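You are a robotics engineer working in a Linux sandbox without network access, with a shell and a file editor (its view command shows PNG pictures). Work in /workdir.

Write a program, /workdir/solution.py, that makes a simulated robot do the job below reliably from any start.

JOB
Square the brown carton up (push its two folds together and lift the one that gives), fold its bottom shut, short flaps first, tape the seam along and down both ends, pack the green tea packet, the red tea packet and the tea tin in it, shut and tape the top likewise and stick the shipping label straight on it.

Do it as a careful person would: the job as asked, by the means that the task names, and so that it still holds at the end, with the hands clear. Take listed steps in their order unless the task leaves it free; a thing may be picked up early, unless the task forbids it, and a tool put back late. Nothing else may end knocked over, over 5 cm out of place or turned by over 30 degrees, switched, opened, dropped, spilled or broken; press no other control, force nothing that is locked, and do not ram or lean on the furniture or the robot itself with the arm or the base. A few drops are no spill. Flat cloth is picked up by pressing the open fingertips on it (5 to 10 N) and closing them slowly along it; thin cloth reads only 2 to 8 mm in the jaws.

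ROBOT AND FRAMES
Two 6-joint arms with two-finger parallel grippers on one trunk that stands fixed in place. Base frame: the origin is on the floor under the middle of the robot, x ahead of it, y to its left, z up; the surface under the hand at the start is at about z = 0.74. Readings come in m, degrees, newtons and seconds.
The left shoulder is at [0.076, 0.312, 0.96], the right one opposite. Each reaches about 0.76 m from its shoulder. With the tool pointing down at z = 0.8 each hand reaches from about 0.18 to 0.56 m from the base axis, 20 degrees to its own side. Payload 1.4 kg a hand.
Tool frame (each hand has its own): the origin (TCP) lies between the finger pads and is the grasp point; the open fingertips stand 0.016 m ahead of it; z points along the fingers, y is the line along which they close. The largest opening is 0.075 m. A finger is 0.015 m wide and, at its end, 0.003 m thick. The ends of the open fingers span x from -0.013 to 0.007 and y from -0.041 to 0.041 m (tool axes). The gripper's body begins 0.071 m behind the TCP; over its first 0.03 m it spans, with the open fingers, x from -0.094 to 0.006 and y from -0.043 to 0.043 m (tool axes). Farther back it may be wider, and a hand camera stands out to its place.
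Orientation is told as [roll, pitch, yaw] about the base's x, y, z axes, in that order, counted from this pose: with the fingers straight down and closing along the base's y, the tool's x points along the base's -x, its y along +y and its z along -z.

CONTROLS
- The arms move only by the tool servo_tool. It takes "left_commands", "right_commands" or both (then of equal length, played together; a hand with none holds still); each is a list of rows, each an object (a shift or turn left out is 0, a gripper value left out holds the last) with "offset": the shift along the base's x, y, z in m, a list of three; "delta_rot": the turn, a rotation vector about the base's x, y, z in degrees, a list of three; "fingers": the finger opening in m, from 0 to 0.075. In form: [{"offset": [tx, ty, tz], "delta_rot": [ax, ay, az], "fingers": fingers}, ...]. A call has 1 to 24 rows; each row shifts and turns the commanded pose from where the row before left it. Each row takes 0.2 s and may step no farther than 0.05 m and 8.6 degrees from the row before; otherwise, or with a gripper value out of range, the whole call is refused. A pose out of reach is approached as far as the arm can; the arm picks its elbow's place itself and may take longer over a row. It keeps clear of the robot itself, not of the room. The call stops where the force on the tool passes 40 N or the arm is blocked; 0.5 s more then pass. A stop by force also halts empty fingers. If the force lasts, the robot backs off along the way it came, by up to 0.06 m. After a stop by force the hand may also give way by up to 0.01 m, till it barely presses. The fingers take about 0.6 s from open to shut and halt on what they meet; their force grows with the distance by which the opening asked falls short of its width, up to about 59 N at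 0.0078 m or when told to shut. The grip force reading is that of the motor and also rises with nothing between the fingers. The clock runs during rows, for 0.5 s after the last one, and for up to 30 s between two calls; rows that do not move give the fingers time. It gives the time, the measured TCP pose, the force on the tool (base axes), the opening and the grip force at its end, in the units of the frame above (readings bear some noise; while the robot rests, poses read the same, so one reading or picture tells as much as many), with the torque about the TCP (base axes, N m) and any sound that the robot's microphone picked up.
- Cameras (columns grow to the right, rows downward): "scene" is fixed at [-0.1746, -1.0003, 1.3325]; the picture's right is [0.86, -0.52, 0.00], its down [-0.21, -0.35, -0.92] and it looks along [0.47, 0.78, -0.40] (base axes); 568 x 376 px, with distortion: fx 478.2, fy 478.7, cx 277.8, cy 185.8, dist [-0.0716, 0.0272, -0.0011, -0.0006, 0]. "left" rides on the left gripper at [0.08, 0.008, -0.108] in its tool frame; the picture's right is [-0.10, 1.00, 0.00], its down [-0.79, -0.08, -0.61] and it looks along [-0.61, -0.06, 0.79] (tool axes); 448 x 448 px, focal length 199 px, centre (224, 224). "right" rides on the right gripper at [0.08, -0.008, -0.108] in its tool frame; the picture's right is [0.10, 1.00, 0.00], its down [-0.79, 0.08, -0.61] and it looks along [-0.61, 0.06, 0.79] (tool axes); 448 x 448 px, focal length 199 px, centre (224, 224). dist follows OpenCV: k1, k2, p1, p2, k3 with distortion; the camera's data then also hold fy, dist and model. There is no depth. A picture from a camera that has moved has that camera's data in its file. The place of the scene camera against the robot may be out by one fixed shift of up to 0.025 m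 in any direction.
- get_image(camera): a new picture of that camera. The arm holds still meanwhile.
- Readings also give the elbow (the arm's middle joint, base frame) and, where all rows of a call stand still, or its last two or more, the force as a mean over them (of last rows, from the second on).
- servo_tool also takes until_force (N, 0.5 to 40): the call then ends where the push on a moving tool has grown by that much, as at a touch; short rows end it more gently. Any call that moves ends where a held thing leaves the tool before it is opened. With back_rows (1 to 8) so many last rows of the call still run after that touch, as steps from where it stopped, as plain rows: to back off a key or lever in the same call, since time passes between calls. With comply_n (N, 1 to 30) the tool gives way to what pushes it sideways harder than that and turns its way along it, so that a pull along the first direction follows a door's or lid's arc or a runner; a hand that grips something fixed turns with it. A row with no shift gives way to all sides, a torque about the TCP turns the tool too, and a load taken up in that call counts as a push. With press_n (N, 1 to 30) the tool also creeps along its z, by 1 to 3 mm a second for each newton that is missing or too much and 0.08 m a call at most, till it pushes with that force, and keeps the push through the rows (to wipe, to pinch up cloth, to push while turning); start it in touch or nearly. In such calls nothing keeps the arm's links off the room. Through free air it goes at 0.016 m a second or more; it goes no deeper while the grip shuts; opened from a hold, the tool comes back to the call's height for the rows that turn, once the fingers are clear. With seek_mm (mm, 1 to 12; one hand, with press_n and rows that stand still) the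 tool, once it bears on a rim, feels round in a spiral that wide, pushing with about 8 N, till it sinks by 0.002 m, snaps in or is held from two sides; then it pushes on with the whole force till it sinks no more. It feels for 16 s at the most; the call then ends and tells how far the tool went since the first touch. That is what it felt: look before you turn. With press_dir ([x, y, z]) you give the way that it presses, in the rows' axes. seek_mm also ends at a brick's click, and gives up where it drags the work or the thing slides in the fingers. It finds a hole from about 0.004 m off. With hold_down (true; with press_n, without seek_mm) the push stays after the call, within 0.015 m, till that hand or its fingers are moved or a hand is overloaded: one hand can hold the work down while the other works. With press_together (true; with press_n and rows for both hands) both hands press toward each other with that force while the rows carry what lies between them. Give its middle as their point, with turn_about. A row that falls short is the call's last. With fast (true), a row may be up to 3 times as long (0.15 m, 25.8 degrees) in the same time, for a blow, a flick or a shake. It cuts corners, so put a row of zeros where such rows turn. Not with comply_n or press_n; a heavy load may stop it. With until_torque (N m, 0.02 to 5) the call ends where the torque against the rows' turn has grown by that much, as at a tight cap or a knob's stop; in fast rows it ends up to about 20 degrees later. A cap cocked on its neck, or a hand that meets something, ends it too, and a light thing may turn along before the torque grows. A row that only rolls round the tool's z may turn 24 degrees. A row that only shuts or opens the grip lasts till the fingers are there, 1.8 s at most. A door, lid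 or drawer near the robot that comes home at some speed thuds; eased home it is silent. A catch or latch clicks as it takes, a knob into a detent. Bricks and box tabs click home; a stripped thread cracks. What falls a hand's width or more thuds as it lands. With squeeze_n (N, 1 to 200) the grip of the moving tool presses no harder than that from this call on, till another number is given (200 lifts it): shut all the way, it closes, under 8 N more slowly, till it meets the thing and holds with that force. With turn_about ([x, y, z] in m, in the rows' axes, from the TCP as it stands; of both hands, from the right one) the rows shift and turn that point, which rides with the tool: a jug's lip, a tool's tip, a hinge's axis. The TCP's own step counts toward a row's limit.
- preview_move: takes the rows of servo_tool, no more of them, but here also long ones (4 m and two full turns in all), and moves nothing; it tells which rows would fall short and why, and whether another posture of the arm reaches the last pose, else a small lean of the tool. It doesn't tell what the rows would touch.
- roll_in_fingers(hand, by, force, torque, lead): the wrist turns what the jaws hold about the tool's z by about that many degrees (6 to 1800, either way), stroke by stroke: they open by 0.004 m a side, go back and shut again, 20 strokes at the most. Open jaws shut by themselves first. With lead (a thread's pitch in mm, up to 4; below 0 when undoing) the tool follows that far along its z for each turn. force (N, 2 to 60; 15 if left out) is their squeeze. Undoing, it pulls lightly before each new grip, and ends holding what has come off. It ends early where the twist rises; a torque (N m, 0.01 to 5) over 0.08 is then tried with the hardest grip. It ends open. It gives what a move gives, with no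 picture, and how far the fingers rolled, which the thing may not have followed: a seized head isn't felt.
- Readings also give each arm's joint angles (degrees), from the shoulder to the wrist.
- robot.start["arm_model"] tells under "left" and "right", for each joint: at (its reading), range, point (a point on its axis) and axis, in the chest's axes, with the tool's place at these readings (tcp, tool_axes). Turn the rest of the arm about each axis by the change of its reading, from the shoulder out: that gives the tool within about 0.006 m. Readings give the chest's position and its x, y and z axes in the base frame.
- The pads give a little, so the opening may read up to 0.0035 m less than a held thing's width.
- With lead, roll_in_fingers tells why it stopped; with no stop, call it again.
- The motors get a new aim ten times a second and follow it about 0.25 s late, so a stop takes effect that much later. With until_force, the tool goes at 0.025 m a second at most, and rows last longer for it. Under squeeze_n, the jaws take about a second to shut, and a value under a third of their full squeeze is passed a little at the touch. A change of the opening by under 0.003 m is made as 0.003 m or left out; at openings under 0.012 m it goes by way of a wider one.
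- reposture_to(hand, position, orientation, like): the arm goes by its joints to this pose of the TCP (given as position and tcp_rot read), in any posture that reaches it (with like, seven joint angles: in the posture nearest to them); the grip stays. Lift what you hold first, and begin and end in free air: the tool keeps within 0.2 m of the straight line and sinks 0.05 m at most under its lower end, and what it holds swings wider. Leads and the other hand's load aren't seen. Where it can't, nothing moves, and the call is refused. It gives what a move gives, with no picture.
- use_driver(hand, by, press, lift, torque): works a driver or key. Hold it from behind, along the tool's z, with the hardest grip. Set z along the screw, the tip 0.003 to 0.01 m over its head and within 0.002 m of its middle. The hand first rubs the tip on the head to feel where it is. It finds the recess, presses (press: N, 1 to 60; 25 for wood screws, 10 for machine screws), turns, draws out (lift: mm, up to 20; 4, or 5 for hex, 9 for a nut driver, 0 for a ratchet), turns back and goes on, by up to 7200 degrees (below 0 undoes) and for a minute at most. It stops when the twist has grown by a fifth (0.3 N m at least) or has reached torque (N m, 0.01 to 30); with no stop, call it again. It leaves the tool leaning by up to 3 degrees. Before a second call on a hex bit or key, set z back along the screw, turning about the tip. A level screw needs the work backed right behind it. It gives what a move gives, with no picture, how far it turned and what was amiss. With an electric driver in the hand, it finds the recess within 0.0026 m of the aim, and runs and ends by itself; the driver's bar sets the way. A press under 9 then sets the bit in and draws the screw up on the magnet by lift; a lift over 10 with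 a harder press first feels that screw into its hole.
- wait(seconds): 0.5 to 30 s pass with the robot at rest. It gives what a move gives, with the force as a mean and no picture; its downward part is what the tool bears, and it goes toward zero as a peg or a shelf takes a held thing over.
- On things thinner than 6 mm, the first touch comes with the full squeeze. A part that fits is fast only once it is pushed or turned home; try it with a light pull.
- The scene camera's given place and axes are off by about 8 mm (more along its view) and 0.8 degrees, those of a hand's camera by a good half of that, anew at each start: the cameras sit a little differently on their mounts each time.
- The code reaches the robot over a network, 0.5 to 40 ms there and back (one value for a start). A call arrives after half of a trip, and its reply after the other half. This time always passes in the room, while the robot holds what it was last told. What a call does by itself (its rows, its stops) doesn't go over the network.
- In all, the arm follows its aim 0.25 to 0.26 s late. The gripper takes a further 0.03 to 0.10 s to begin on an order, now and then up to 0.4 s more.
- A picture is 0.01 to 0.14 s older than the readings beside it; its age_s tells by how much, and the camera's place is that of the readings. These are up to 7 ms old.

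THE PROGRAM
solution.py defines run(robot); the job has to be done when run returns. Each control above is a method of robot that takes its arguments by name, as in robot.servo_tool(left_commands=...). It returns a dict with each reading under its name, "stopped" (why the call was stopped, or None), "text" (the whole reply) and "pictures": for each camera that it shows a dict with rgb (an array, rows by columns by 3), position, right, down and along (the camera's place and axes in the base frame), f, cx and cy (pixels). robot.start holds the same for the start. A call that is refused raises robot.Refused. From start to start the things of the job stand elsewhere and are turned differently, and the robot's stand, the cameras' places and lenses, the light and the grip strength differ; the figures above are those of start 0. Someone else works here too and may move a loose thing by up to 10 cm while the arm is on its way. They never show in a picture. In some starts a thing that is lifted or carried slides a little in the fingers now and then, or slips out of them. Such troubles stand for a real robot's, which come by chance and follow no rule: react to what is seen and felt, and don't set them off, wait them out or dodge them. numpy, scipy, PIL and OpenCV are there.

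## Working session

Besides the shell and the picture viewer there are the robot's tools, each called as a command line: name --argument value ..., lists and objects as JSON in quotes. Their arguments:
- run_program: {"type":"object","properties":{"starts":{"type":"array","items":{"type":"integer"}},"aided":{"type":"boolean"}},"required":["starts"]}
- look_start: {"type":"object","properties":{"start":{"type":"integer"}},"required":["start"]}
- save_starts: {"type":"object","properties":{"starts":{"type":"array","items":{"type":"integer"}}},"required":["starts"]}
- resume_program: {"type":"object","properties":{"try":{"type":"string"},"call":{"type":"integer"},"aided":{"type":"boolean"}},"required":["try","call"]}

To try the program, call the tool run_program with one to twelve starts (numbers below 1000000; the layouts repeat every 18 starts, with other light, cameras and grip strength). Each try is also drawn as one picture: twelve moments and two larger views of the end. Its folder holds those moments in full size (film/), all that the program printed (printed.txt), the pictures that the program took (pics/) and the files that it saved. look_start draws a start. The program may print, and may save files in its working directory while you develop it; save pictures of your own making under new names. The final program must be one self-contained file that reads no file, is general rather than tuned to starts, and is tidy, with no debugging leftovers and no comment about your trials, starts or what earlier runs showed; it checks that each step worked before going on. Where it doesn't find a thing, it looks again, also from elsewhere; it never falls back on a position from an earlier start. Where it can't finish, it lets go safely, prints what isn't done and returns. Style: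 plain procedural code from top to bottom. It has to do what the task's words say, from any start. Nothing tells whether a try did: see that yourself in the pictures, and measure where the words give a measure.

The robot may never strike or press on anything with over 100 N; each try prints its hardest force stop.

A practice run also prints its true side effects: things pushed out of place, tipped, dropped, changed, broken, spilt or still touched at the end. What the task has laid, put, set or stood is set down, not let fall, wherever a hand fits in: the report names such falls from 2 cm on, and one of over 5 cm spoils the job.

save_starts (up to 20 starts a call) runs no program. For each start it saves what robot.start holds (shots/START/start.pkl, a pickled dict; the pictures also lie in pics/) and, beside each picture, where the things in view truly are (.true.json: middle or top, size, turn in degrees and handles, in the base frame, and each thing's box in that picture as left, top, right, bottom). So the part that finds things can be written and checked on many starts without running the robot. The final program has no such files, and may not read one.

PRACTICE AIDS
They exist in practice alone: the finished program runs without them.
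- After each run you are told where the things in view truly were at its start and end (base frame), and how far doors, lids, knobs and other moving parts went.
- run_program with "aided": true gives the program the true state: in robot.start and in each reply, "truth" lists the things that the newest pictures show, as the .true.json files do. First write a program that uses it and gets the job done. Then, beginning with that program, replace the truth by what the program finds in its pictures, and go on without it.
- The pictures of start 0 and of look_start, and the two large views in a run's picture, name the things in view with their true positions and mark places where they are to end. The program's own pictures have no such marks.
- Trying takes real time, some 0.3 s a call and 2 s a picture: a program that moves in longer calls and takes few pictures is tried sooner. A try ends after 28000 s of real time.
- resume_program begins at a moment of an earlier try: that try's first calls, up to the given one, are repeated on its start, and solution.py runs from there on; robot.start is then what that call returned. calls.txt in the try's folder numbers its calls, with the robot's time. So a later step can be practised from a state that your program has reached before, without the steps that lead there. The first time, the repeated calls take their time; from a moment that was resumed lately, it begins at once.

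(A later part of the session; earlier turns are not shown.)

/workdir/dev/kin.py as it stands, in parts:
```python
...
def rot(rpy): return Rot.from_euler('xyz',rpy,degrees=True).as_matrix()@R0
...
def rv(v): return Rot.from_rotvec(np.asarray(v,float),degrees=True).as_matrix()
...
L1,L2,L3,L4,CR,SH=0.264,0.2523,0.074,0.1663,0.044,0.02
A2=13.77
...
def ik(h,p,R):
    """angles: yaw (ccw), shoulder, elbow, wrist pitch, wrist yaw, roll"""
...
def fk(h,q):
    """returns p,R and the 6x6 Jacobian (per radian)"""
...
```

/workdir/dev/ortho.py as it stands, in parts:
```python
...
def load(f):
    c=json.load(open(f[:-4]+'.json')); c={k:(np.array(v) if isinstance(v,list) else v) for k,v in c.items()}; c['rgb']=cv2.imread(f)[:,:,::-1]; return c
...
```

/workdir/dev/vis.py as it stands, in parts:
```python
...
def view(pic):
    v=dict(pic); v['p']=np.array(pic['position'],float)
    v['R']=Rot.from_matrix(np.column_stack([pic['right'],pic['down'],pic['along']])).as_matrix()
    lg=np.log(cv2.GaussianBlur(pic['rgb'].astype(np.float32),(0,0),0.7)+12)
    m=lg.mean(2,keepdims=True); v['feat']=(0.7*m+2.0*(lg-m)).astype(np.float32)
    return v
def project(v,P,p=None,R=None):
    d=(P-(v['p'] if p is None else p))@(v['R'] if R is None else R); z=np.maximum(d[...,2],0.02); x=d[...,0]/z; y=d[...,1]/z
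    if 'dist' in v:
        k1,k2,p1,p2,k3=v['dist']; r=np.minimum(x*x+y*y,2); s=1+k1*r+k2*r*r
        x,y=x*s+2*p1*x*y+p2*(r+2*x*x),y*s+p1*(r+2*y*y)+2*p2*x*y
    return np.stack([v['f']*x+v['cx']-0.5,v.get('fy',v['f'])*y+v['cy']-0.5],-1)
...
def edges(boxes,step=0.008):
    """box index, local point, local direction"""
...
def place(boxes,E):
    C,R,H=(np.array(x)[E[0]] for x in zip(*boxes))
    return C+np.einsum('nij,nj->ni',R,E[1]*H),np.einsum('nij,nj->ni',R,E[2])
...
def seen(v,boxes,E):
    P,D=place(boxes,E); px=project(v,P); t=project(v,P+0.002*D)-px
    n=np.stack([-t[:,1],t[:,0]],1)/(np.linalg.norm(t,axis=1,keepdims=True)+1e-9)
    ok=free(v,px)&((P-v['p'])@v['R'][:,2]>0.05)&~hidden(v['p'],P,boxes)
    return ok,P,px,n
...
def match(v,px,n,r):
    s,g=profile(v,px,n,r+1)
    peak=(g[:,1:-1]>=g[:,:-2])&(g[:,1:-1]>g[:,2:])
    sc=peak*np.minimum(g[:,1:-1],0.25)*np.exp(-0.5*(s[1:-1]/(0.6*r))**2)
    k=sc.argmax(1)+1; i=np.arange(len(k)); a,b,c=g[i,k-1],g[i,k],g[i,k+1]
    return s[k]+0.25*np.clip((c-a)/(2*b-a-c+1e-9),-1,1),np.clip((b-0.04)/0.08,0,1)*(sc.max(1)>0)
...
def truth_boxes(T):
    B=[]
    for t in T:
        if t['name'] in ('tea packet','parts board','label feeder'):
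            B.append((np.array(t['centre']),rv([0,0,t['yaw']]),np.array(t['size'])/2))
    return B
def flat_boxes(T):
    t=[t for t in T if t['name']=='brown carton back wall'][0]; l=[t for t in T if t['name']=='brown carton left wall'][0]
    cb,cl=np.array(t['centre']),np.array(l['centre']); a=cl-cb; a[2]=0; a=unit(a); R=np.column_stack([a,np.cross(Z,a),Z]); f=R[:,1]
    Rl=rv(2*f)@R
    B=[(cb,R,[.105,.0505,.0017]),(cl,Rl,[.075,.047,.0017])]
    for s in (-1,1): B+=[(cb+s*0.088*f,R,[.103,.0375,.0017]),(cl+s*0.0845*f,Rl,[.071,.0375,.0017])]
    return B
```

View /workdir/pics/a.png

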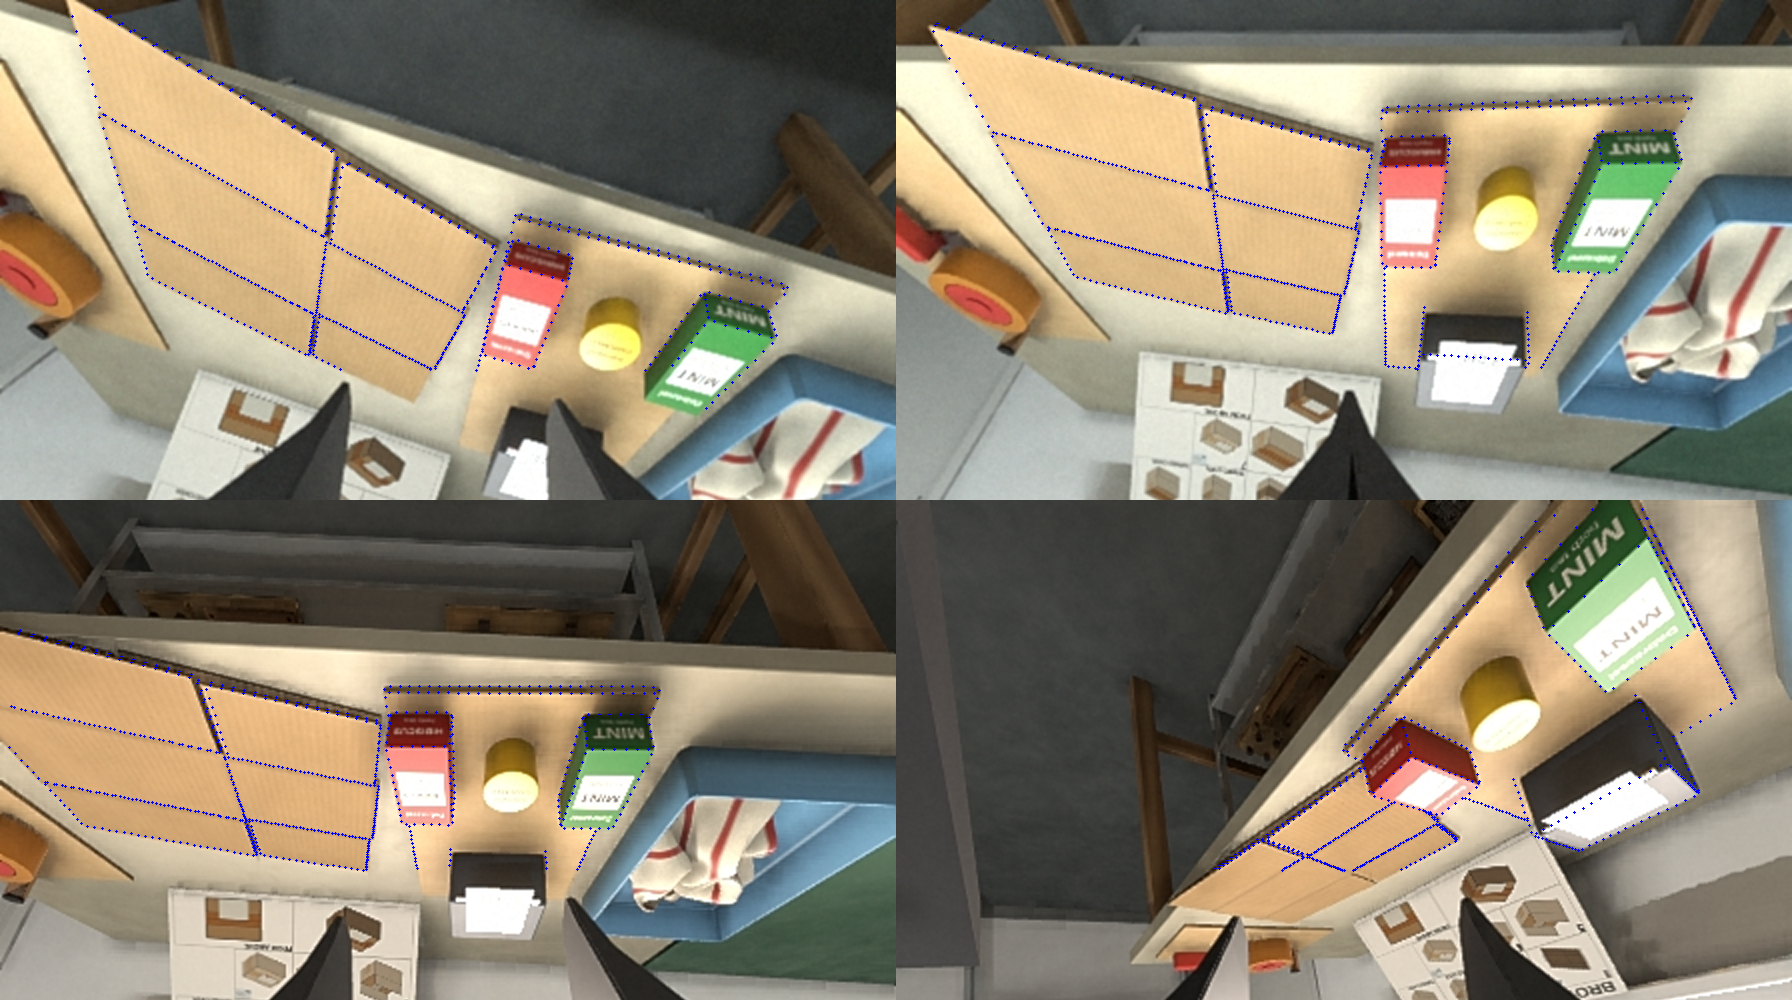

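```bash
cd /workdir; cat > /tmp/t2.py <<'E'
import sys; sys.path.insert(0,'/workdir/dev')
from vis import *
from scipy.optimize import least_squares
np.set_printoptions(precision=2,suppress=True,linewidth=200)
def gravity(h,q):
    p,R,J=fk(h,q); a,q2,q3,q4=np.radians(q[:4]); e=np.array([np.cos(a),np.sin(a),0])
    com=R@[-0.035,0,-0.12]; t=J.T@np.r_[-9.8*Z*0.8,np.cross(com,-9.8*Z*0.8)]
    s2,s3=np.sin(q2),np.sin(q2+q3-np.radians(A2))
    t[1]+=9.8*(2.0*L1*s2+1.2*L2*s3); t[2]+=9.8*1.2*L2*s3
    return t
for st in (0,4,7):
  D=pickle.load(open(f'/tmp/true{st}.pkl','rb'))
  for h in ('right','left'):
    S=[d for d in D if d['h']==h]
    for d in S:
        p=np.array(d['last'][h+'_position']); R=rot(d['last'][h+'_tcp_rot']); d['qq']=ik(h,p,R); d['mp']=R.T@(d['p0']-p); d['mR']=R.T@d['R0']; d['tau']=gravity(h,d['qq'])
    def res(x,d,raw=False):
        p,R,J=fk(h,d['qq']+x[:6]); pc=p+R@(d['mp']+x[6:9]/1000); Rc=R@rv(x[9:12])@d['mR']
        e=np.r_[d['p']-pc,Rot.from_matrix(d['R']@Rc.T).as_rotvec(degrees=True)]
        if raw:
            w=np.radians(e[3:]); return np.degrees(np.linalg.solve(J,np.r_[e[:3]+np.cross(w,p-pc),w])),np.r_[(e[:3]+np.cross(w,p-pc))*1000,e[3:]]
        return e/np.array([.002]*3+[.4]*3)
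    r=least_squares(lambda x:np.concatenate([res(x,d) for d in S]+[x/np.array([3]*6+[3]*3+[.3]*3)]),np.zeros(12),loss='soft_l1')
    print(st,h,r.x,'rms',np.sqrt(np.mean([res(r.x,d,1)[1]**2 for d in S],0)))
    if st==4:
      for i,d in enumerate(S): print('   ',res(r.x,d,1)[0],d['tau'],np.sign(d['qq']-S[i-1]['qq']).astype(int))
E
python3 /tmp/t2.py
```

```text
0 right [-0.78  1.07 -0.98  1.64  1.2   4.15 -8.92 -2.57  5.79 -0.43  0.48  0.07] rms [4.88 1.15 2.76 0.28 1.08 0.33]
0 left [-0.02  0.19  0.49  0.43  0.93 -0.48  0.95  1.11 -8.02  0.25  0.06 -0.03] rms [2.08 1.69 2.81 0.28 0.3  0.25]
4 right [  0.23  -2.3    4.38  -5.31   0.45  -0.39  -3.91  -0.81 -13.91   0.02   0.12   0.01] rms [1.95 3.1  3.4  0.52 0.31 0.32]
    [ 0.6  -0.65  1.23 -0.44 -0.36  0.34] [0.   7.27 4.94 0.04 0.1  0.02] [ 1 -1 -1  1 -1 -1]
    [-1.73  1.33 -2.78  2.74  1.37 -1.12] [ 0.    1.57  5.33  0.46 -0.16 -0.01] [-1 -1  1 -1  1 -1]
    [-0.37 -0.17 -0.42  0.    0.48 -0.47] [ 0.    4.58  5.34  0.41 -0.05 -0.03] [ 1  1 -1  1 -1  1]
    [-1.09 -1.22  2.86 -2.21  1.05 -0.44] [0.   7.87 5.1  0.16 0.04 0.01] [ 1  1 -1  1  1 -1]
    [-0.14 -0.4  -0.04  0.07  0.11  0.12] [0.   2.9  5.16 0.36 0.08 0.03] [ 1 -1  1 -1 -1  1]
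    [ 0.71  0.6   0.29 -0.6  -0.87  0.55] [0.   6.01 5.08 0.14 0.1  0.02] [ 1  1 -1 -1 -1  1]
    [-0.45  0.25 -0.64  0.73  0.41 -0.56] [ 0.    5.98  4.9   0.16 -0.09 -0.01] [-1  1 -1  1  1  1]
    [ 0.67  0.39 -1.14  1.07 -0.42 -0.28] [0.   4.15 5.23 0.3  0.14 0.01] [ 1 -1  1 -1 -1  1]
    [-0.81  0.18  0.06 -0.05  0.41 -0.33] [ 0.    7.24  5.06  0.14 -0.14 -0.02] [-1  1 -1  1  1 -1]
    [ 0.03 -1.21  1.91 -1.43 -0.01  0.13] [ 0.    7.12  5.02  0.08 -0.06 -0.01] [ 1 -1  1 -1 -1  1]
    [ 0.45 -0.93  1.   -0.08 -0.07  0.19] [0.   6.44 4.9  0.18 0.1  0.01] [ 1 -1 -1  1 -1 -1]
    [ 1.18  0.51 -0.27  0.   -1.19  1.04] [0.   5.62 5.16 0.24 0.03 0.01] [-1 -1  1 -1  1 -1]
    [ 0.8   0.58 -0.43  0.27 -0.54  0.62] [0.   6.71 4.97 0.14 0.03 0.01] [-1  1 -1  1  1  1]
    [-0.44 -0.58  1.22 -0.96  0.34 -0.85] [ 0.    8.22  5.04  0.1   0.05 -0.01] [ 1  1  1 -1 -1  1]
4 left [ 0.71  1.15 -0.58  1.14 -0.67 -2.02 -1.34 -2.87  3.91 -0.04 -0.5   0.03] rms [1.53 1.03 2.85 0.27 0.27 0.33]
    [ 0.11  0.37  0.83 -1.32 -0.11  0.34] [0.   7.   5.44 0.56 0.03 0.04] [-1 -1  1 -1 -1 -1]
    [-0.41  0.08  0.48 -0.77  0.53 -0.76] [0.   3.64 5.22 0.58 0.14 0.05] [ 1 -1  1 -1 -1  1]
    [ 0.1   0.47 -0.79  0.39 -0.47 -0.12] [ 0.    8.7   5.07  0.28 -0.09  0.01] [-1  1 -1  1  1  1]
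    [-0.01 -0.36  1.17 -1.07  0.01  0.17] [ 0.    8.39  5.32  0.38  0.   -0.01] [ 1 -1  1 -1 -1  1]
    [-0.15 -0.02 -0.04  0.32  0.19 -0.38] [ 0.    6.61  5.27  0.46  0.01 -0.02] [ 1 -1  1 -1 -1  1]
    [ 0.19  0.2  -1.21  0.75  0.12  0.07] [ 0.    7.81  5.26  0.35  0.03 -0.01] [ 1  1 -1  1 -1  1]
    [-0.1   0.08 -0.58  0.39  0.17 -0.31] [0.   9.1  5.2  0.3  0.08 0.01] [-1  1 -1  1 -1 -1]
    [-0.16  0.36  0.23 -0.   -0.28  0.57] [ 0.    5.86  5.41  0.52 -0.08 -0.01] [-1 -1  1 -1  1 -1]
    [-0.23  0.24 -0.63  0.75  0.31 -0.04] [0.   7.2  5.41 0.48 0.03 0.03] [ 1  1 -1  1 -1 -1]
    [ 0.15  0.33 -0.45  0.48 -0.19  0.19] [ 0.    6.39  5.19  0.44 -0.01 -0.03] [ 1 -1  1 -1 -1  1]
    [ 0.16 -0.26 -0.84  0.63 -0.14  0.1 ] [0.   8.19 5.06 0.19 0.21 0.01] [ 1  1 -1  1 -1 -1]
    [-0.37 -0.15 -0.12  0.25 -0.39 -0.05] [ 0.    6.73  5.39  0.45  0.08 -0.01] [-1 -1  1 -1  1 -1]
    [-0.02 -0.39  0.66 -0.54  0.4  -0.28] [ 0.    7.28  5.36  0.42 -0.04 -0.  ] [-1  1 -1  1  1 -1]
    [ 0.22  0.62 -1.23  0.61 -0.08  0.16] [ 0.    9.8   4.94  0.37 -0.01  0.02] [-1  1 -1  1  1 -1]
7 right [ 0.52  0.48  0.46 -0.63 -0.86 -0.72 -1.58  2.34  0.88 -0.17 -0.01 -0.04] rms [5.01 3.28 1.66 0.69 0.94 0.34]
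7 left [-1.17 -0.09  0.45 -1.15  2.4   1.6  -2.61 -0.99 -0.26 -0.19  0.17  0.03] rms [1.92 1.35 2.5  0.34 0.45 0.27]
```

```bash
cd /workdir; cat > /tmp/t3.py <<'E'
import sys; sys.path.insert(0,'/workdir/dev')
from vis import *
st=0
D=pickle.load(open(f'runs/045_start{st}/cal.pkl','rb')); Tr=pickle.load(open(f'/tmp/true{st}.pkl','rb'))
T={}
for d in D:
    for t in d['last'].get('truth',[]): T[t['name']+str(t.get('centre'))]=t
T=list(T.values()); B=truth_boxes(T)+flat_boxes(T); F=flat_boxes(T); c=F[0][0]+0.075*F[0][1][:,0]; a=F[0][1][:,0]; f=np.cross(a,Z)
for i,t in enumerate(Tr): print(i,t['h'],t['q'][0],round(t['q'][1],2),t['p'].round(2),((t['p']-t['p0'])*1000).round(1),Rot.from_matrix(t['R']@t['R0'].T).as_rotvec(degrees=True).round(1))
ims=[]
for i in (1,10,2,7):
    v=view(D[i]['pic']); v['p'],v['R']=Tr[i]['p'],Tr[i]['R']
    u,w=np.meshgrid(np.arange(-400,400)*0.0005,np.arange(-290,290)*0.0005)
    im=cv2.remap(np.ascontiguousarray(v['rgb'][:,:,::-1]),*project(v,c+0.0017*Z-u[...,None]*a-w[...,None]*f).astype(np.float32).transpose(2,0,1),cv2.INTER_CUBIC)
    for k in range(-18,19,3): cv2.line(im,(400+k*20,0),(400+k*20,12),(255,0,0))
    for k in range(-12,13,2): cv2.line(im,(0,290+k*20),(12,290+k*20),(255,0,0))
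    ims.append(im)
cv2.imwrite('pics/a.png',np.vstack([np.hstack(ims[:2]),np.hstack(ims[2:])]))
E
python3 /tmp/t3.py
```

```text
0 right 676 0.54 [ 0.28 -0.14  1.08] [12.6  5.4 -4. ] [ 1.4  1.8 -4.8]
1 right 797 0.5 [ 0.19 -0.37  0.95] [ 5.8 12.1  3.7] [ 4.6  3.5 -2.4]
2 right 389 0.52 [ 0.31 -0.21  1.05] [21.1 -6.8  7. ] [ 4.1  3.2 -3.4]
3 right 299 0.47 [ 0.46 -0.3   1.07] [-16.7   1.6 -14.9] [ 0.9  1.7 -5.1]
4 right 388 0.46 [ 0.32 -0.32  1.15] [ 5.   4.9 -8.5] [ 1.2  3.9 -4.3]
5 right 392 0.49 [ 0.34 -0.28  1.09] [ 7.3  5.6 -3.6] [ 0.8  3.5 -4.2]
6 right 754 0.59 [ 0.3  -0.36  1.12] [6.9 9.1 0.8] [ 2.4  3.4 -4.1]
7 right 644 0.46 [ 0.2  -0.14  1.01] [ 8.4  1.7 -2.6] [ 2.8  1.4 -3.3]
8 right 697 0.56 [ 0.33 -0.38  1.06] [0.4 8.7 1.7] [ 2.7  3.3 -4.6]
9 right 372 0.45 [ 0.34 -0.18  1.05] [ -3.8  -5.8 -12.7] [ 2.2 -1.4 -4.9]
10 right 662 0.51 [ 0.26 -0.11  1.11] [12.1  1.7 -2.3] [ 2.5  1.7 -4.3]
11 right 549 0.57 [ 0.3  -0.26  1.09] [ 5.2 10.9 -2.8] [ 1.2  3.4 -4.5]
12 right 659 0.57 [ 0.32 -0.28  1.11] [ 6.2  7.6 -3.6] [ 1.8  2.6 -4.5]
13 right 242 0.43 [ 0.43 -0.12  1.02] [  5.7 -11.9  -3.3] [ 2.  -0.2 -4.1]
14 left 428 0.48 [ 0.24 -0.09  1.06] [-5.3  4.5 -6. ] [ 0.6 -0.3  0.8]
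15 left 606 0.47 [0.19 0.1  1.02] [-4.4  3.2  2.5] [0.7 1.1 1.2]
16 left 789 0.48 [ 0.18 -0.08  1.07] [-5.2  1.9  0.6] [ 0.7 -0.1  0.6]
17 left 358 0.53 [0.32 0.09 1.02] [-2.5  4.4  5.3] [1.7 1.  0.9]
18 left 281 0.44 [0.37 0.16 0.99] [-2.8  8.5  4.2] [1.4 1.2 0.8]
19 left 235 0.59 [0.43 0.23 1.02] [-0.1 10.1  8.6] [0.8 1.1 0.6]
20 left 481 0.39 [0.37 0.14 1.05] [-9.7  5.   6.5] [1.4 0.3 1.1]
21 left 566 0.5 [0.18 0.06 1.  ] [-5.9  8.8 -1.5] [1.2 0.2 0.4]
22 left 600 0.45 [ 0.22 -0.06  1.06] [-5.2  3.6 -1.1] [ 1.  -0.1  0.6]
23 left 475 0.41 [0.41 0.12 1.03] [-3.4  7.8  3.2] [1.5 0.3 1. ]
24 left 555 0.45 [0.43 0.28 0.96] [-0.8 10.9  6.5] [0.9 1.2 0.2]
25 left 436 0.4 [0.39 0.19 1.02] [-4.6  7.5  1.7] [0.8 1.3 0.4]
26 left 579 0.43 [0.27 0.09 1.02] [-5.2  4.7  4.5] [0.8 0.6 0.8]
27 left 618 0.44 [ 0.28 -0.06  1.09] [-2.7 -2.8  5.5] [1.3 0.5 1. ]
28 scene 1041 0.56 [-0.16 -1.01  1.34] [ 12.7 -13.4   2.8] [-0.   0.   0.4]
```

View /workdir/pics/a.png

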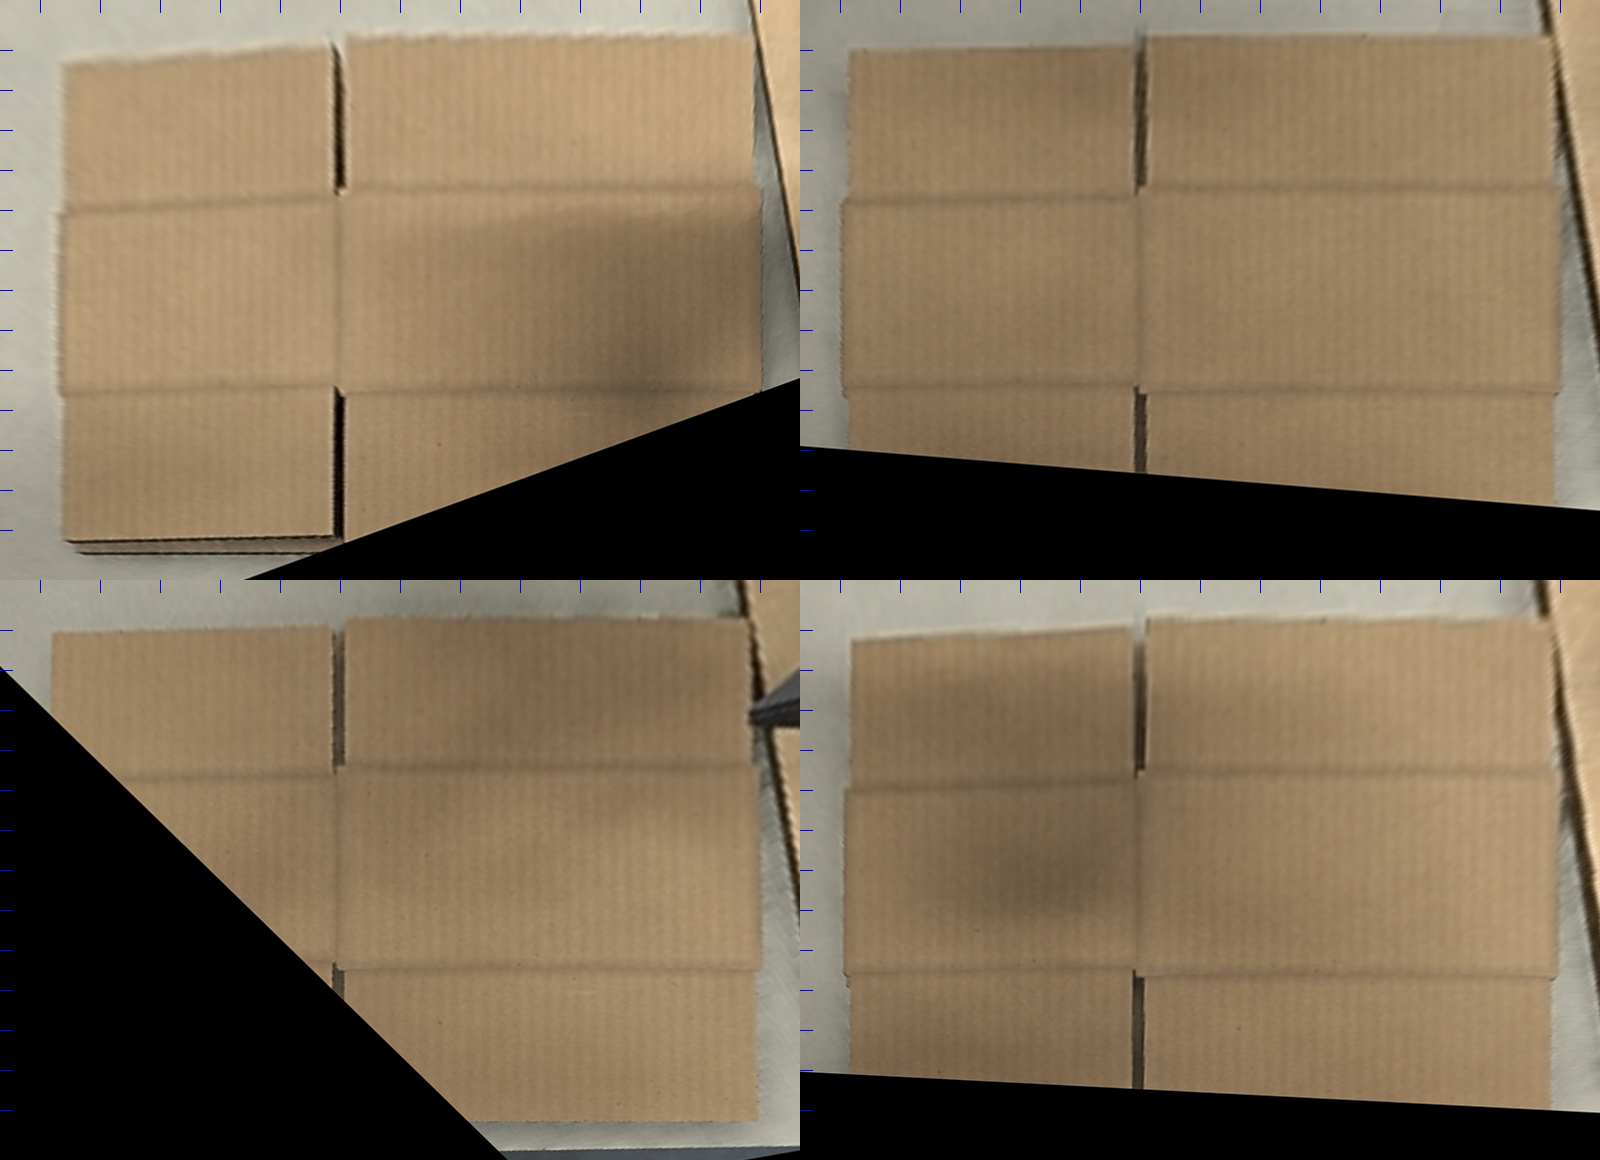

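```bash
cd /workdir; cat >> dev/vis.py <<'E'
def carton_boxes(c,R,th,flaps):
    """R: along, front->back, up; flaps: bottom (front,back,left,right), top (same)"""
    t=np.radians(th); d=np.array([-np.cos(t),np.sin(t),0]); m=np.array([np.sin(t),np.cos(t),0]); B=[]
    for k,(mid,along,out,L,H) in enumerate([(-0.075*d,X,-Y,.105,.0505),(0.075*d,X,Y,.105,.0505),(.105*X,d,m,.075,.047),(-.105*X,d,-m,.075,.047)]):
        mid=mid+0.00165*out; B.append((mid,np.column_stack([along,out,Z]),[L,.00165,H]))
        for s,f in ((-1,flaps[k]),(1,flaps[4+k])):
            f=np.radians(f); w=s*Z*np.cos(f)-out*np.sin(f)
            B.append((mid+s*H*Z+0.0375*w,np.column_stack([along,np.cross(w,along),w]),[L-.003,.00165,.0375]))
    return [(c+R@p,R@A,np.array(h)) for p,A,h in B]
E
cat > /tmp/t4.py <<'E'
import sys; sys.path.insert(0,'/workdir/dev')
from vis import *
np.set_printoptions(precision=2,suppress=True,linewidth=200)
def campose(v,x):
    if v['h']=='scene': return v['p0']+x[:3]/1000,rv(x[3:6])@v['R0']
    p,R,J=fk(v['h'],v['q']+x[:6]); return p+R@(v['mp']+x[6:9]/1000),R@rv(x[9:12])@v['mR']
OFF=dict(left=0,right=12,scene=24)
for st in (0,4,7):
    D=pickle.load(open(f'runs/045_start{st}/cal.pkl','rb')); Tr=pickle.load(open(f'/tmp/true{st}.pkl','rb'))
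    T={}
    for d in D:
        for t in d['last'].get('truth',[]): T[t['name']+str(t.get('centre'))]=t
    T=list(T.values()); B0=[b for b in truth_boxes(T) if b[2][2]<0.03]; F=flat_boxes(T); a=F[0][1][:,0]; c=F[0][0]+0.075*a; c[2]=0.746
    def model(x):
        A=rv([0,0,x[2]])@a
        B=carton_boxes(c+[*x[:2]/1000,0],np.column_stack([A,Z,np.cross(A,Z)]),2,np.zeros(8))
        return B+[(p+[*x[3+3*i:5+3*i]/1000,0],rv([0,0,x[5+3*i]])@R,h) for i,(p,R,h) in enumerate(B0)]
    nx=3+3*len(B0); V=[]
    for d in D:
        v=view(d['pic']); h=v['h']=d['h']; v['p0'],v['R0']=v['p'],v['R']
        if h!='scene':
            p=np.array(d['last'][h+'_position']); R=rot(d['last'][h+'_tcp_rot']); v['q']=ik(h,p,R); v['mp']=R.T@(v['p']-p); v['mR']=R.T@v['R']
        V.append(v)
    cal=np.zeros(30); sdc=np.array(([3]*6+[3]*3+[.3]*3)*2+[10]*3+[.5]*3)
    from scipy.optimize import least_squares
    for h in OFF:
        n=6 if h=='scene' else 12
        def res(x):
            o=[x/sdc[OFF[h]:OFF[h]+n]]
            for v,t in zip(V,Tr):
                if v['h']==h:
                    p,R=campose(v,x); o.append(np.r_[(p-t['p'])/0.003,Rot.from_matrix(R@t['R'].T).as_rotvec(degrees=True)/0.5])
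            return np.concatenate(o)
        cal[OFF[h]:OFF[h]+n]=least_squares(res,np.zeros(n),loss='cauchy').x
    N=nx+30+6*len(V); x=np.zeros(N); x[nx:nx+30]=cal; sd=np.r_[[0.3]*nx,sdc,[0.5]*(6*len(V))]; sd[-6:]=0.01
    E=edges(model(x))
    for r in (5,5,4,4,3,3,2,2,2,2):
        A=np.diag(1/sd**2); b=-x/sd**2; B=model(x); P0=place(B,E)[0]; dP=[(place(model(x+0.01*e),E)[0]-P0)/0.01 for e in np.eye(N)[:nx]]; Q=[]
        for k,v in enumerate(V):
            n_=6 if v['h']=='scene' else 12; ic=nx+OFF[v['h']]+np.arange(n_); id_=nx+30+6*k+np.arange(6)
            y=x[ic].copy(); y[:6]+=x[id_]; v['p'],v['R']=campose(v,y)
            ok,P,px,n=seen(v,B,E); P,px,n=P[ok],px[ok],n[ok]; d,w=match(v,px,n,r); w=w/(1+(d/(0.35*r))**2)/1.0**2
            J=np.zeros((len(P),N))
            for i in range(nx): J[:,i]=((project(v,P+0.01*dP[i][ok])-px)*n).sum(1)/0.01
            for i in range(n_): J[:,ic[i]]=((project(v,P,*campose(v,y+0.01*np.eye(n_)[i]))-px)*n).sum(1)/0.01
            J[:,id_]=J[:,ic[:6]]; A+=J.T@(w[:,None]*J); b+=J.T@(w*d); Q.append(w.mean())
        x=x+np.linalg.solve(A,b)
    print(st,'obj',x[:nx]); C=np.sqrt(np.diag(np.linalg.inv(A)))
    for h in OFF: print(h,x[nx+OFF[h]:nx+OFF[h]+(6 if h=='scene' else 12)])
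    print('sd',C[nx:nx+12])
    for h in ('right','left'): print(h,'dev rms',np.sqrt(np.mean([x[nx+30+6*k:][:6]**2 for k,v in enumerate(V) if v['h']==h],0)))
    pickle.dump([dict(h=v['h'],q=v.get('q'),dq=x[nx+30+6*k:][:6],cal=x[nx:nx+30],p=v['p'],R=v['R'],last=d['last'],cmd=d.get('cmd'),mp=v.get('mp'),mR=v.get('mR'),Q=Q[k]) for k,(v,d) in enumerate(zip(V,D))],open(f'/tmp/joint{st}.pkl','wb'))
    if st==0:
        for k,v in enumerate(V[:28]): print(k,round(Q[k],2),x[nx+30+6*k:][:6],v['q'].round(),np.sign(v['q']-V[k-1].get('q',0)).astype(int))
E
time python3 /tmp/t4.py
```

```text
0 obj [ 0.51  0.1   0.09 -0.   -0.3   0.03  0.1  -0.34 -0.06 -0.17 -0.49 -0.02 -0.53  1.07 -0.35]
left [-0.06 -0.18  0.08  1.16  1.09 -0.52  1.62  0.74 -3.52  0.34  0.09 -0.02]
right [-1.15  0.69 -0.75  1.53  1.53  3.73 -8.5  -1.26  8.94 -0.23  0.51  0.07]
scene [13.4  -9.99  1.66 -0.04  0.11  0.29]
sd [0.15 0.23 0.24 0.3  0.16 0.32 0.73 0.88 1.36 0.14 0.15 0.29]
right dev rms [0.16 0.22 0.22 0.19 0.19 0.33]
left dev rms [0.21 0.24 0.18 0.22 0.28 0.23]
0 0.56 [ 0.12  0.12 -0.33  0.17 -0.17  0.43] [33. 18. 78. 77. 69. 26.] [1 1 1 1 1 1]
1 0.53 [ 0.29  0.52  0.05 -0.19  0.03  0.45] [-25. -31. 145.  31. 130. -34.] [-1 -1  1 -1  1 -1]
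2 0.48 [-0.    0.28 -0.37  0.08  0.11  0.03] [  2.  -7. 115.  43.  90.  50.] [ 1  1 -1  1 -1  1]
3 0.37 [ 0.09 -0.14  0.38  0.03 -0.17 -0.05] [ 16.  23.  77.  70.  94. -87.] [ 1  1 -1  1  1 -1]
4 0.54 [-0.09  0.17  0.15 -0.12  0.04 -0.11] [ 24. -18. 107.  69.  86. -85.] [ 1 -1  1 -1 -1  1]
5 0.56 [ 0.05  0.02 -0.14  0.21 -0.13 -0.45] [ 25.   7.  95.  66.  82. -45.] [ 1  1 -1 -1 -1  1]
6 0.63 [-0.24  0.13 -0.22  0.15  0.2  -0.25] [ -6.   9.  79.  79. 110. -29.] [-1  1 -1  1  1  1]
7 0.49 [-0.12 -0.34  0.35 -0.24  0.37 -0.36] [ 40.  -9. 117.  49.  58.  40.] [ 1 -1  1 -1 -1  1]
8 0.59 [-0.05 -0.25 -0.1   0.26 -0.39  0.6 ] [-13.  17.  82.  68. 119. -29.] [-1  1 -1  1  1 -1]
9 0.41 [-0.2  -0.1   0.19 -0.39  0.11 -0.24] [ 5. 17. 88. 68. 90. 61.] [ 1 -1  1 -1 -1  1]
10 0.58 [ 0.24 -0.    0.06 -0.02  0.04  0.5 ] [35. 12. 74. 79. 66. 39.] [ 1 -1 -1  1 -1 -1]
11 0.61 [-0.08 -0.06  0.    0.24 -0.05  0.01] [ 20.   4.  93.  64.  89. -22.] [-1 -1  1 -1  1 -1]
12 0.61 [-0.16 -0.2  -0.02 -0.04  0.23 -0.21] [ 14.  14.  77.  76.  89. -18.] [-1  1 -1  1 -1  1]
13 0.44 [ 0.13 -0.14 -0.02 -0.11 -0.18 -0.25] [15. 26. 79. 69. 72. 89.] [ 1  1  1 -1 -1  1]
14 0.48 [ 0.06  0.08  0.21 -0.05 -0.17 -0.09] [ -50.   12.  101.   32.   96. -101.] [-1 -1  1 -1  1 -1]
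15 0.48 [ 0.02 -0.17 -0.04  0.41  0.2  -0.39] [-27. -12. 136.  14.  69. -64.] [ 1 -1  1 -1 -1  1]
16 0.52 [-0.11  0.29  0.03 -0.21 -0.25 -0.33] [-62.  30.  59.  71. 115. -62.] [-1  1 -1  1  1  1]
17 0.56 [ 0.06  0.34 -0.09 -0.11  0.02 -0.09] [-45.  25.  81.  46.  87.  14.] [ 1 -1  1 -1 -1  1]
18 0.48 [ 0.13  0.03  0.09  0.02 -0.16 -0.03] [-41.  11. 107.  30.  79.  51.] [ 1 -1  1 -1 -1  1]
19 0.57 [-0.06 -0.51 -0.46  0.37  0.69  0.05] [-26.  21.  89.  46.  76.  55.] [ 1  1 -1  1 -1  1]
20 0.4 [-0.1   0.08  0.   -0.26  0.3  -0.06] [-32.  33.  63.  62.  72.  18.] [-1  1 -1  1 -1 -1]
21 0.49 [ 0.12  0.26  0.1   0.1  -0.48  0.47] [-65.   4. 108.  29. 109.  -9.] [-1 -1  1 -1  1 -1]
22 0.49 [-0.06  0.1   0.03  0.03  0.06  0.03] [-50.  15.  93.  41.  94. -79.] [ 1  1 -1  1 -1 -1]
23 0.45 [-0.05 -0.24 -0.03  0.29  0.02 -0.14] [-44.  10. 110.  33.  81.  93.] [ 1 -1  1 -1 -1  1]
24 0.43 [ 0.47 -0.14 -0.25  0.02 -0.24  0.47] [-10.  26.  88.  51.  45.  57.] [ 1  1 -1  1 -1 -1]
25 0.42 [-0.54 -0.34  0.32 -0.1   0.19  0.04] [-31.  11.  96.  42.  67.  52.] [-1 -1  1 -1  1 -1]
26 0.44 [ 0.11  0.02  0.12 -0.26 -0.1   0.08] [-41.  15.  92.  42. 100. -16.] [-1  1 -1  1  1 -1]
27 0.48 [-0.05  0.2  -0.01 -0.21 -0.05 -0.02] [-48.  42.  39.  73. 101. -51.] [-1  1 -1  1  1 -1]
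4 obj [ 0.02  0.52  0.45  0.14 -0.13 -0.05  0.08 -0.31  0.05 -0.09  0.01 -0.1 ]
left [ 0.66  1.43 -0.87  1.16 -0.44 -2.09 -0.86 -3.02  2.74  0.28 -0.4   0.05]
right [ -0.1   -2.16   3.7   -4.61   0.82  -0.81  -1.33  -0.87 -12.19   0.    -0.17   0.01]
scene [ -1.22 -10.88  -5.59   0.26   0.69  -0.02]
sd [0.15 0.23 0.24 0.31 0.17 0.33 0.73 0.87 1.41 0.15 0.15 0.29]
right dev rms [0.35 0.21 0.27 0.24 0.22 0.28]
left dev rms [0.27 0.28 0.24 0.18 0.26 0.27]
7 obj [-0.12  0.09  0.28 -0.17  0.31 -0.03  0.4  -0.63  0.01 -0.08 -0.21  0.13 -0.12  0.34  0.39]
left [-1.28  0.2  -0.5  -0.34  2.61  1.28 -0.49 -0.62  1.31  0.02  0.03  0.03]
right [ 0.54  0.5  -0.2   0.02 -0.74 -0.77 -0.31  1.15  4.6  -0.09 -0.12 -0.03]
scene [13.51 -0.19  1.97  0.45 -0.4  -0.9 ]
sd [0.15 0.24 0.24 0.3  0.17 0.32 0.75 0.91 1.41 0.14 0.15 0.29]
right dev rms [0.18 0.38 0.17 0.15 0.2  0.32]
left dev rms [0.19 0.38 0.2  0.19 0.33 0.23]
real	0m12.447s
user	0m20.733s
sys	0m0.088s
```

```bash
cd /workdir; cat > /tmp/t5.py <<'E'
import sys; sys.path.insert(0,'/workdir/dev')
from vis import *
ims=[]
for st,i in ((0,0),(0,16),(4,1),(4,16),(7,2),(7,22)):
    D=pickle.load(open(f'runs/045_start{st}/cal.pkl','rb')); d=D[i]; h=d['h']
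    v=view(d['pic']); p=np.array(d['last'][h+'_position']); R=rot(d['last'][h+'_tcp_rot']); g=d['last'][h+'_finger_gap']
    print(h,R.T@(v['p']-p),(R.T@v['R']).round(3).tolist(),g)
    im=cv2.resize(np.ascontiguousarray(v['rgb'][165:335,54:394,::-1]),None,fx=2.6,fy=2.6,interpolation=cv2.INTER_CUBIC)
    for s in (-1,1):
        for x in (0.007,-0.003,-0.013):
            u=(project(v,p+R@[x,s*g/2,0.016])+0.5-[54,165])*2.6-0.5; cv2.circle(im,(int(u[0]),int(u[1])),2,(0,0,255),-1)
    ims.append(im)
cv2.imwrite('pics/a.png',np.vstack([np.hstack(ims[i:i+2]) for i in (0,2,4)]))
E
python3 /tmp/t5.py
```

```text
right [ 0.0781 -0.008  -0.108 ] [[0.097, -0.787, -0.61], [0.995, 0.077, 0.059], [0.0, -0.613, 0.79]] 0.0751
left [ 0.0806  0.0085 -0.1072] [[-0.099, -0.786, -0.61], [0.995, -0.08, -0.058], [-0.003, -0.613, 0.79]] 0.0751
right [ 0.0803 -0.0092 -0.1089] [[0.103, -0.784, -0.612], [0.995, 0.08, 0.066], [-0.003, -0.615, 0.788]] 0.0749
left [ 0.0799  0.0084 -0.1071] [[-0.098, -0.788, -0.608], [0.995, -0.08, -0.058], [-0.003, -0.611, 0.792]] 0.0749
right [ 0.0793 -0.0061 -0.1077] [[0.093, -0.787, -0.61], [0.996, 0.073, 0.056], [0.0, -0.612, 0.79]] 0.075
left [ 0.0799  0.008  -0.1074] [[-0.097, -0.787, -0.609], [0.995, -0.077, -0.059], [-0.001, -0.611, 0.791]] 0.0747
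```

View /workdir/pics/a.png

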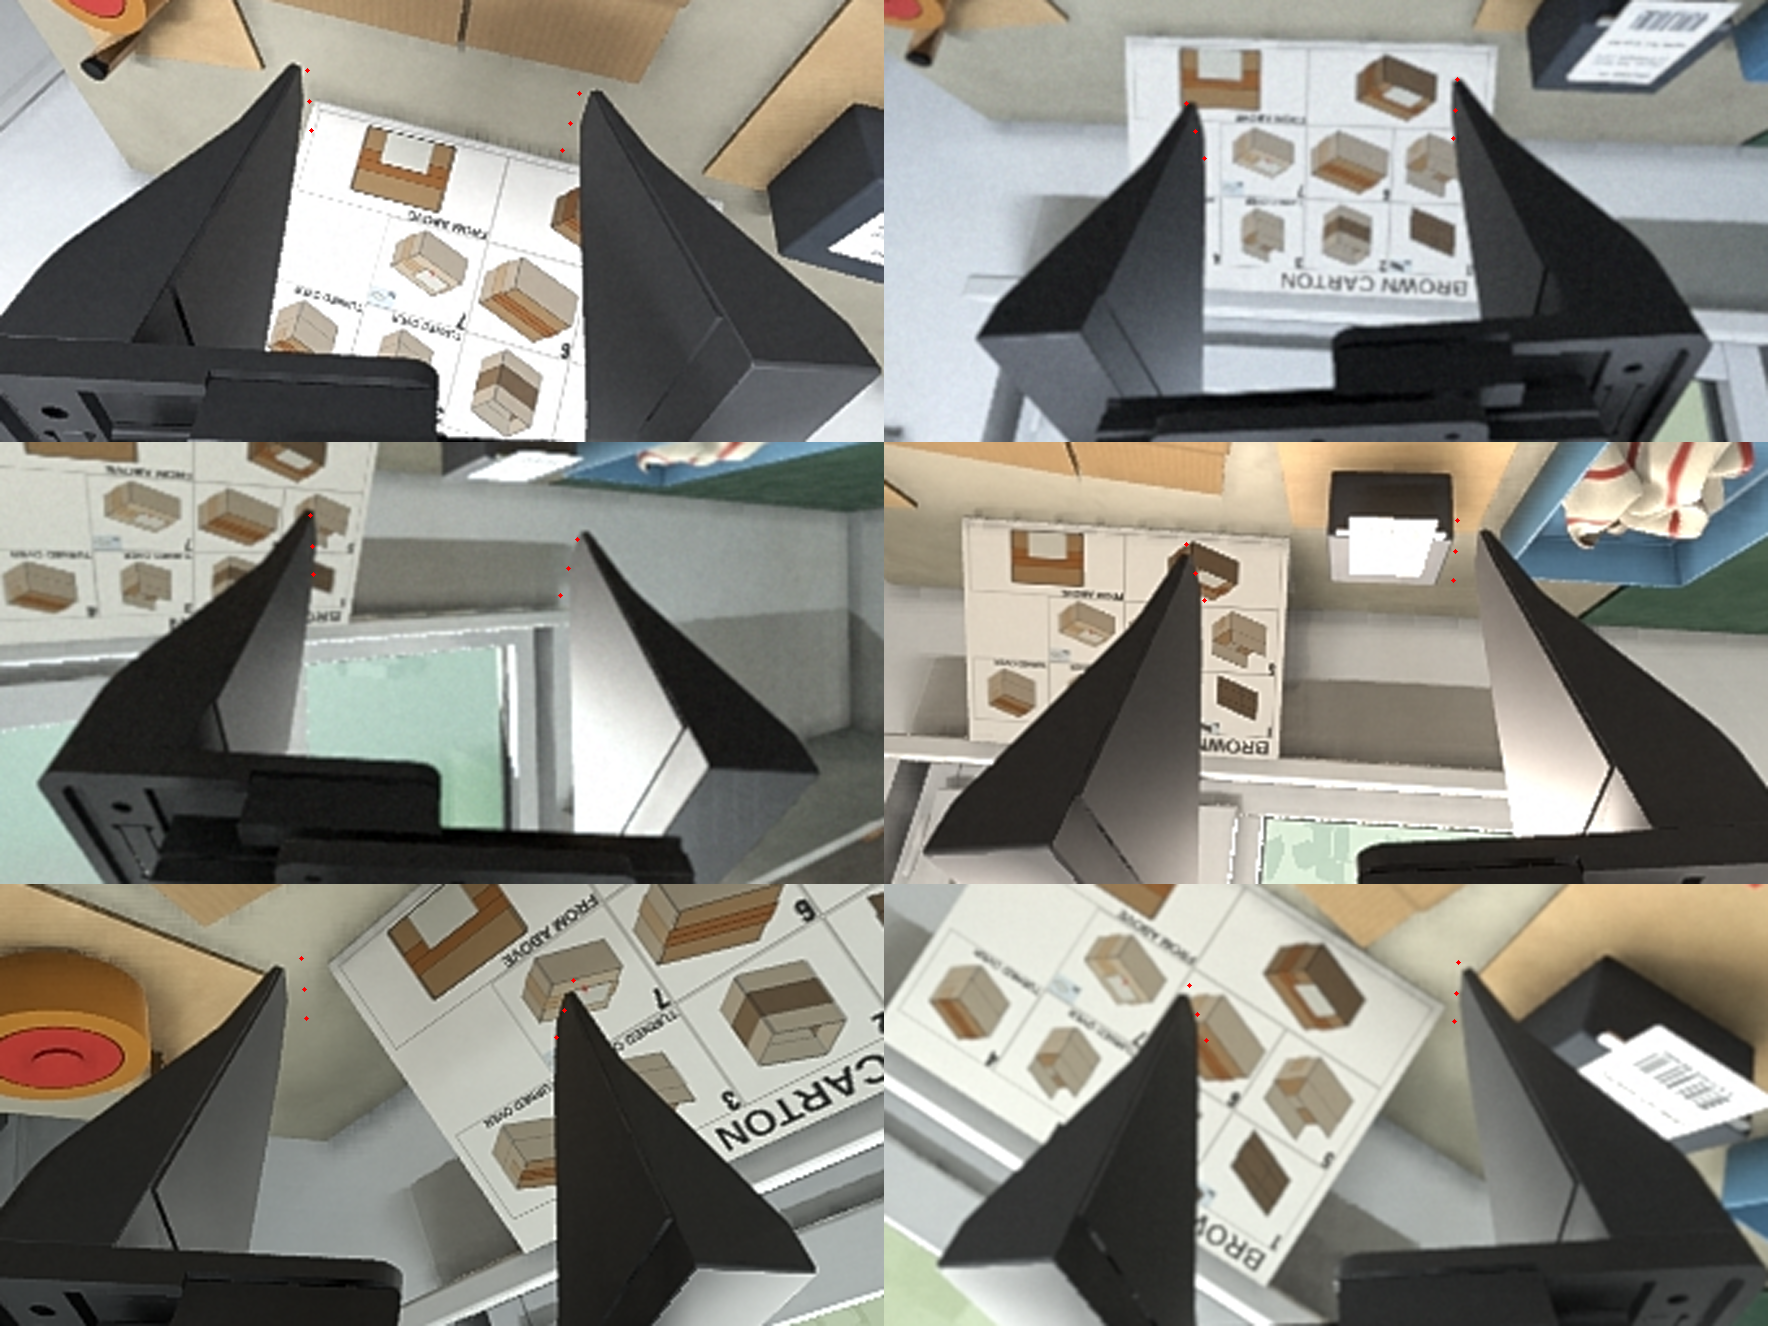

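```bash
cd /workdir; cat > /tmp/t6.py <<'E'
import sys; sys.path.insert(0,'/workdir/dev')
from vis import *
np.set_printoptions(precision=2,suppress=True,linewidth=200)
for st in (0,4,7):
  D=pickle.load(open(f'runs/045_start{st}/cal.pkl','rb'))
  for h in ('left','right'):
    A=[];B=[];C=[];Q=[]
    for d in D:
        if d['h']!=h: continue
        v=view(d['pic']); p=np.array(d['last'][h+'_position']); R=rot(d['last'][h+'_tcp_rot']); j=np.array(d['last'][h+'_joint angles'])[[0,1,3,4,5,6]]
        Q.append(j-ik(h,p,R)); pj,Rj,_=fk(h,j)
        e=lambda p,R,p1,R1:np.r_[1000*R.T@(p1-p),Rot.from_matrix(R.T@R1).as_rotvec(degrees=True)]
        A.append(e(pj,Rj,p,R)); B.append(e(pj,Rj,v['p'],v['R'])); C.append(e(p,R,v['p'],v['R']))
    print(st,h,'tcp-joint',np.mean(A,0),np.std(A,0),'cam-joint',np.mean(B,0),np.std(B,0),'cam-tcp',np.std(C,0))
E
python3 /tmp/t6.py
```

```text
0 left tcp-joint [ 127.68 -270.58 -177.39   36.15   -0.67   39.08] [329.25 301.6  177.16  27.16  20.    94.12] cam-joint [ 117.37 -243.09 -235.78  -28.62    2.36  -19.3 ] [268.   274.95 160.75  32.26  66.64  89.8 ] cam-tcp [0.31 0.48 0.19 0.1  0.08 0.09]
0 right tcp-joint [-38.8    0.67 -25.36  -1.07 -14.72   0.01] [47.49 79.64 33.37 31.2  18.08  0.04] cam-joint [ 56.98  -5.28 -93.75 -41.86 -37.32  75.  ] [26.13 43.86 22.53 30.71 23.6  10.5 ] cam-tcp [0.59 0.99 0.41 0.07 0.09 0.09]
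4 left tcp-joint [ 128.46 -271.28 -179.8    36.45   -0.81   39.19] [330.65 301.35 175.85  27.34  19.96  94.02] cam-joint [ 118.05 -243.69 -237.73  -28.64    2.3   -19.29] [268.74 274.97 160.31  32.4   66.53  89.68] cam-tcp [0.33 0.35 0.27 0.14 0.14 0.13]
4 right tcp-joint [-38.25   0.24 -25.    -0.87 -14.42   0.02] [46.77 79.7  32.26 31.08 17.69  0.05] cam-joint [ 59.09  -5.95 -94.41 -41.49 -37.16  75.07] [25.19 43.34 22.62 30.32 23.6  10.4 ] cam-tcp [0.7  0.92 0.28 0.15 0.12 0.14]
7 left tcp-joint [ 126.29 -270.78 -177.33   36.13   -0.76   38.85] [329.83 301.9  175.53  27.16  20.07  94.04] cam-joint [ 116.43 -243.46 -235.83  -28.81    2.41  -19.42] [268.35 275.65 159.7   32.03  66.39  89.67] cam-tcp [0.31 0.51 0.27 0.15 0.08 0.1 ]
7 right tcp-joint [-38.33   0.68 -25.12  -1.04 -14.51  -0.  ] [47.12 79.64 32.72 31.08 17.88  0.05] cam-joint [ 57.38  -5.12 -93.83 -41.77 -37.22  75.12] [25.57 43.63 22.54 30.46 23.59 10.44] cam-tcp [0.54 0.97 0.42 0.13 0.1  0.16]
```

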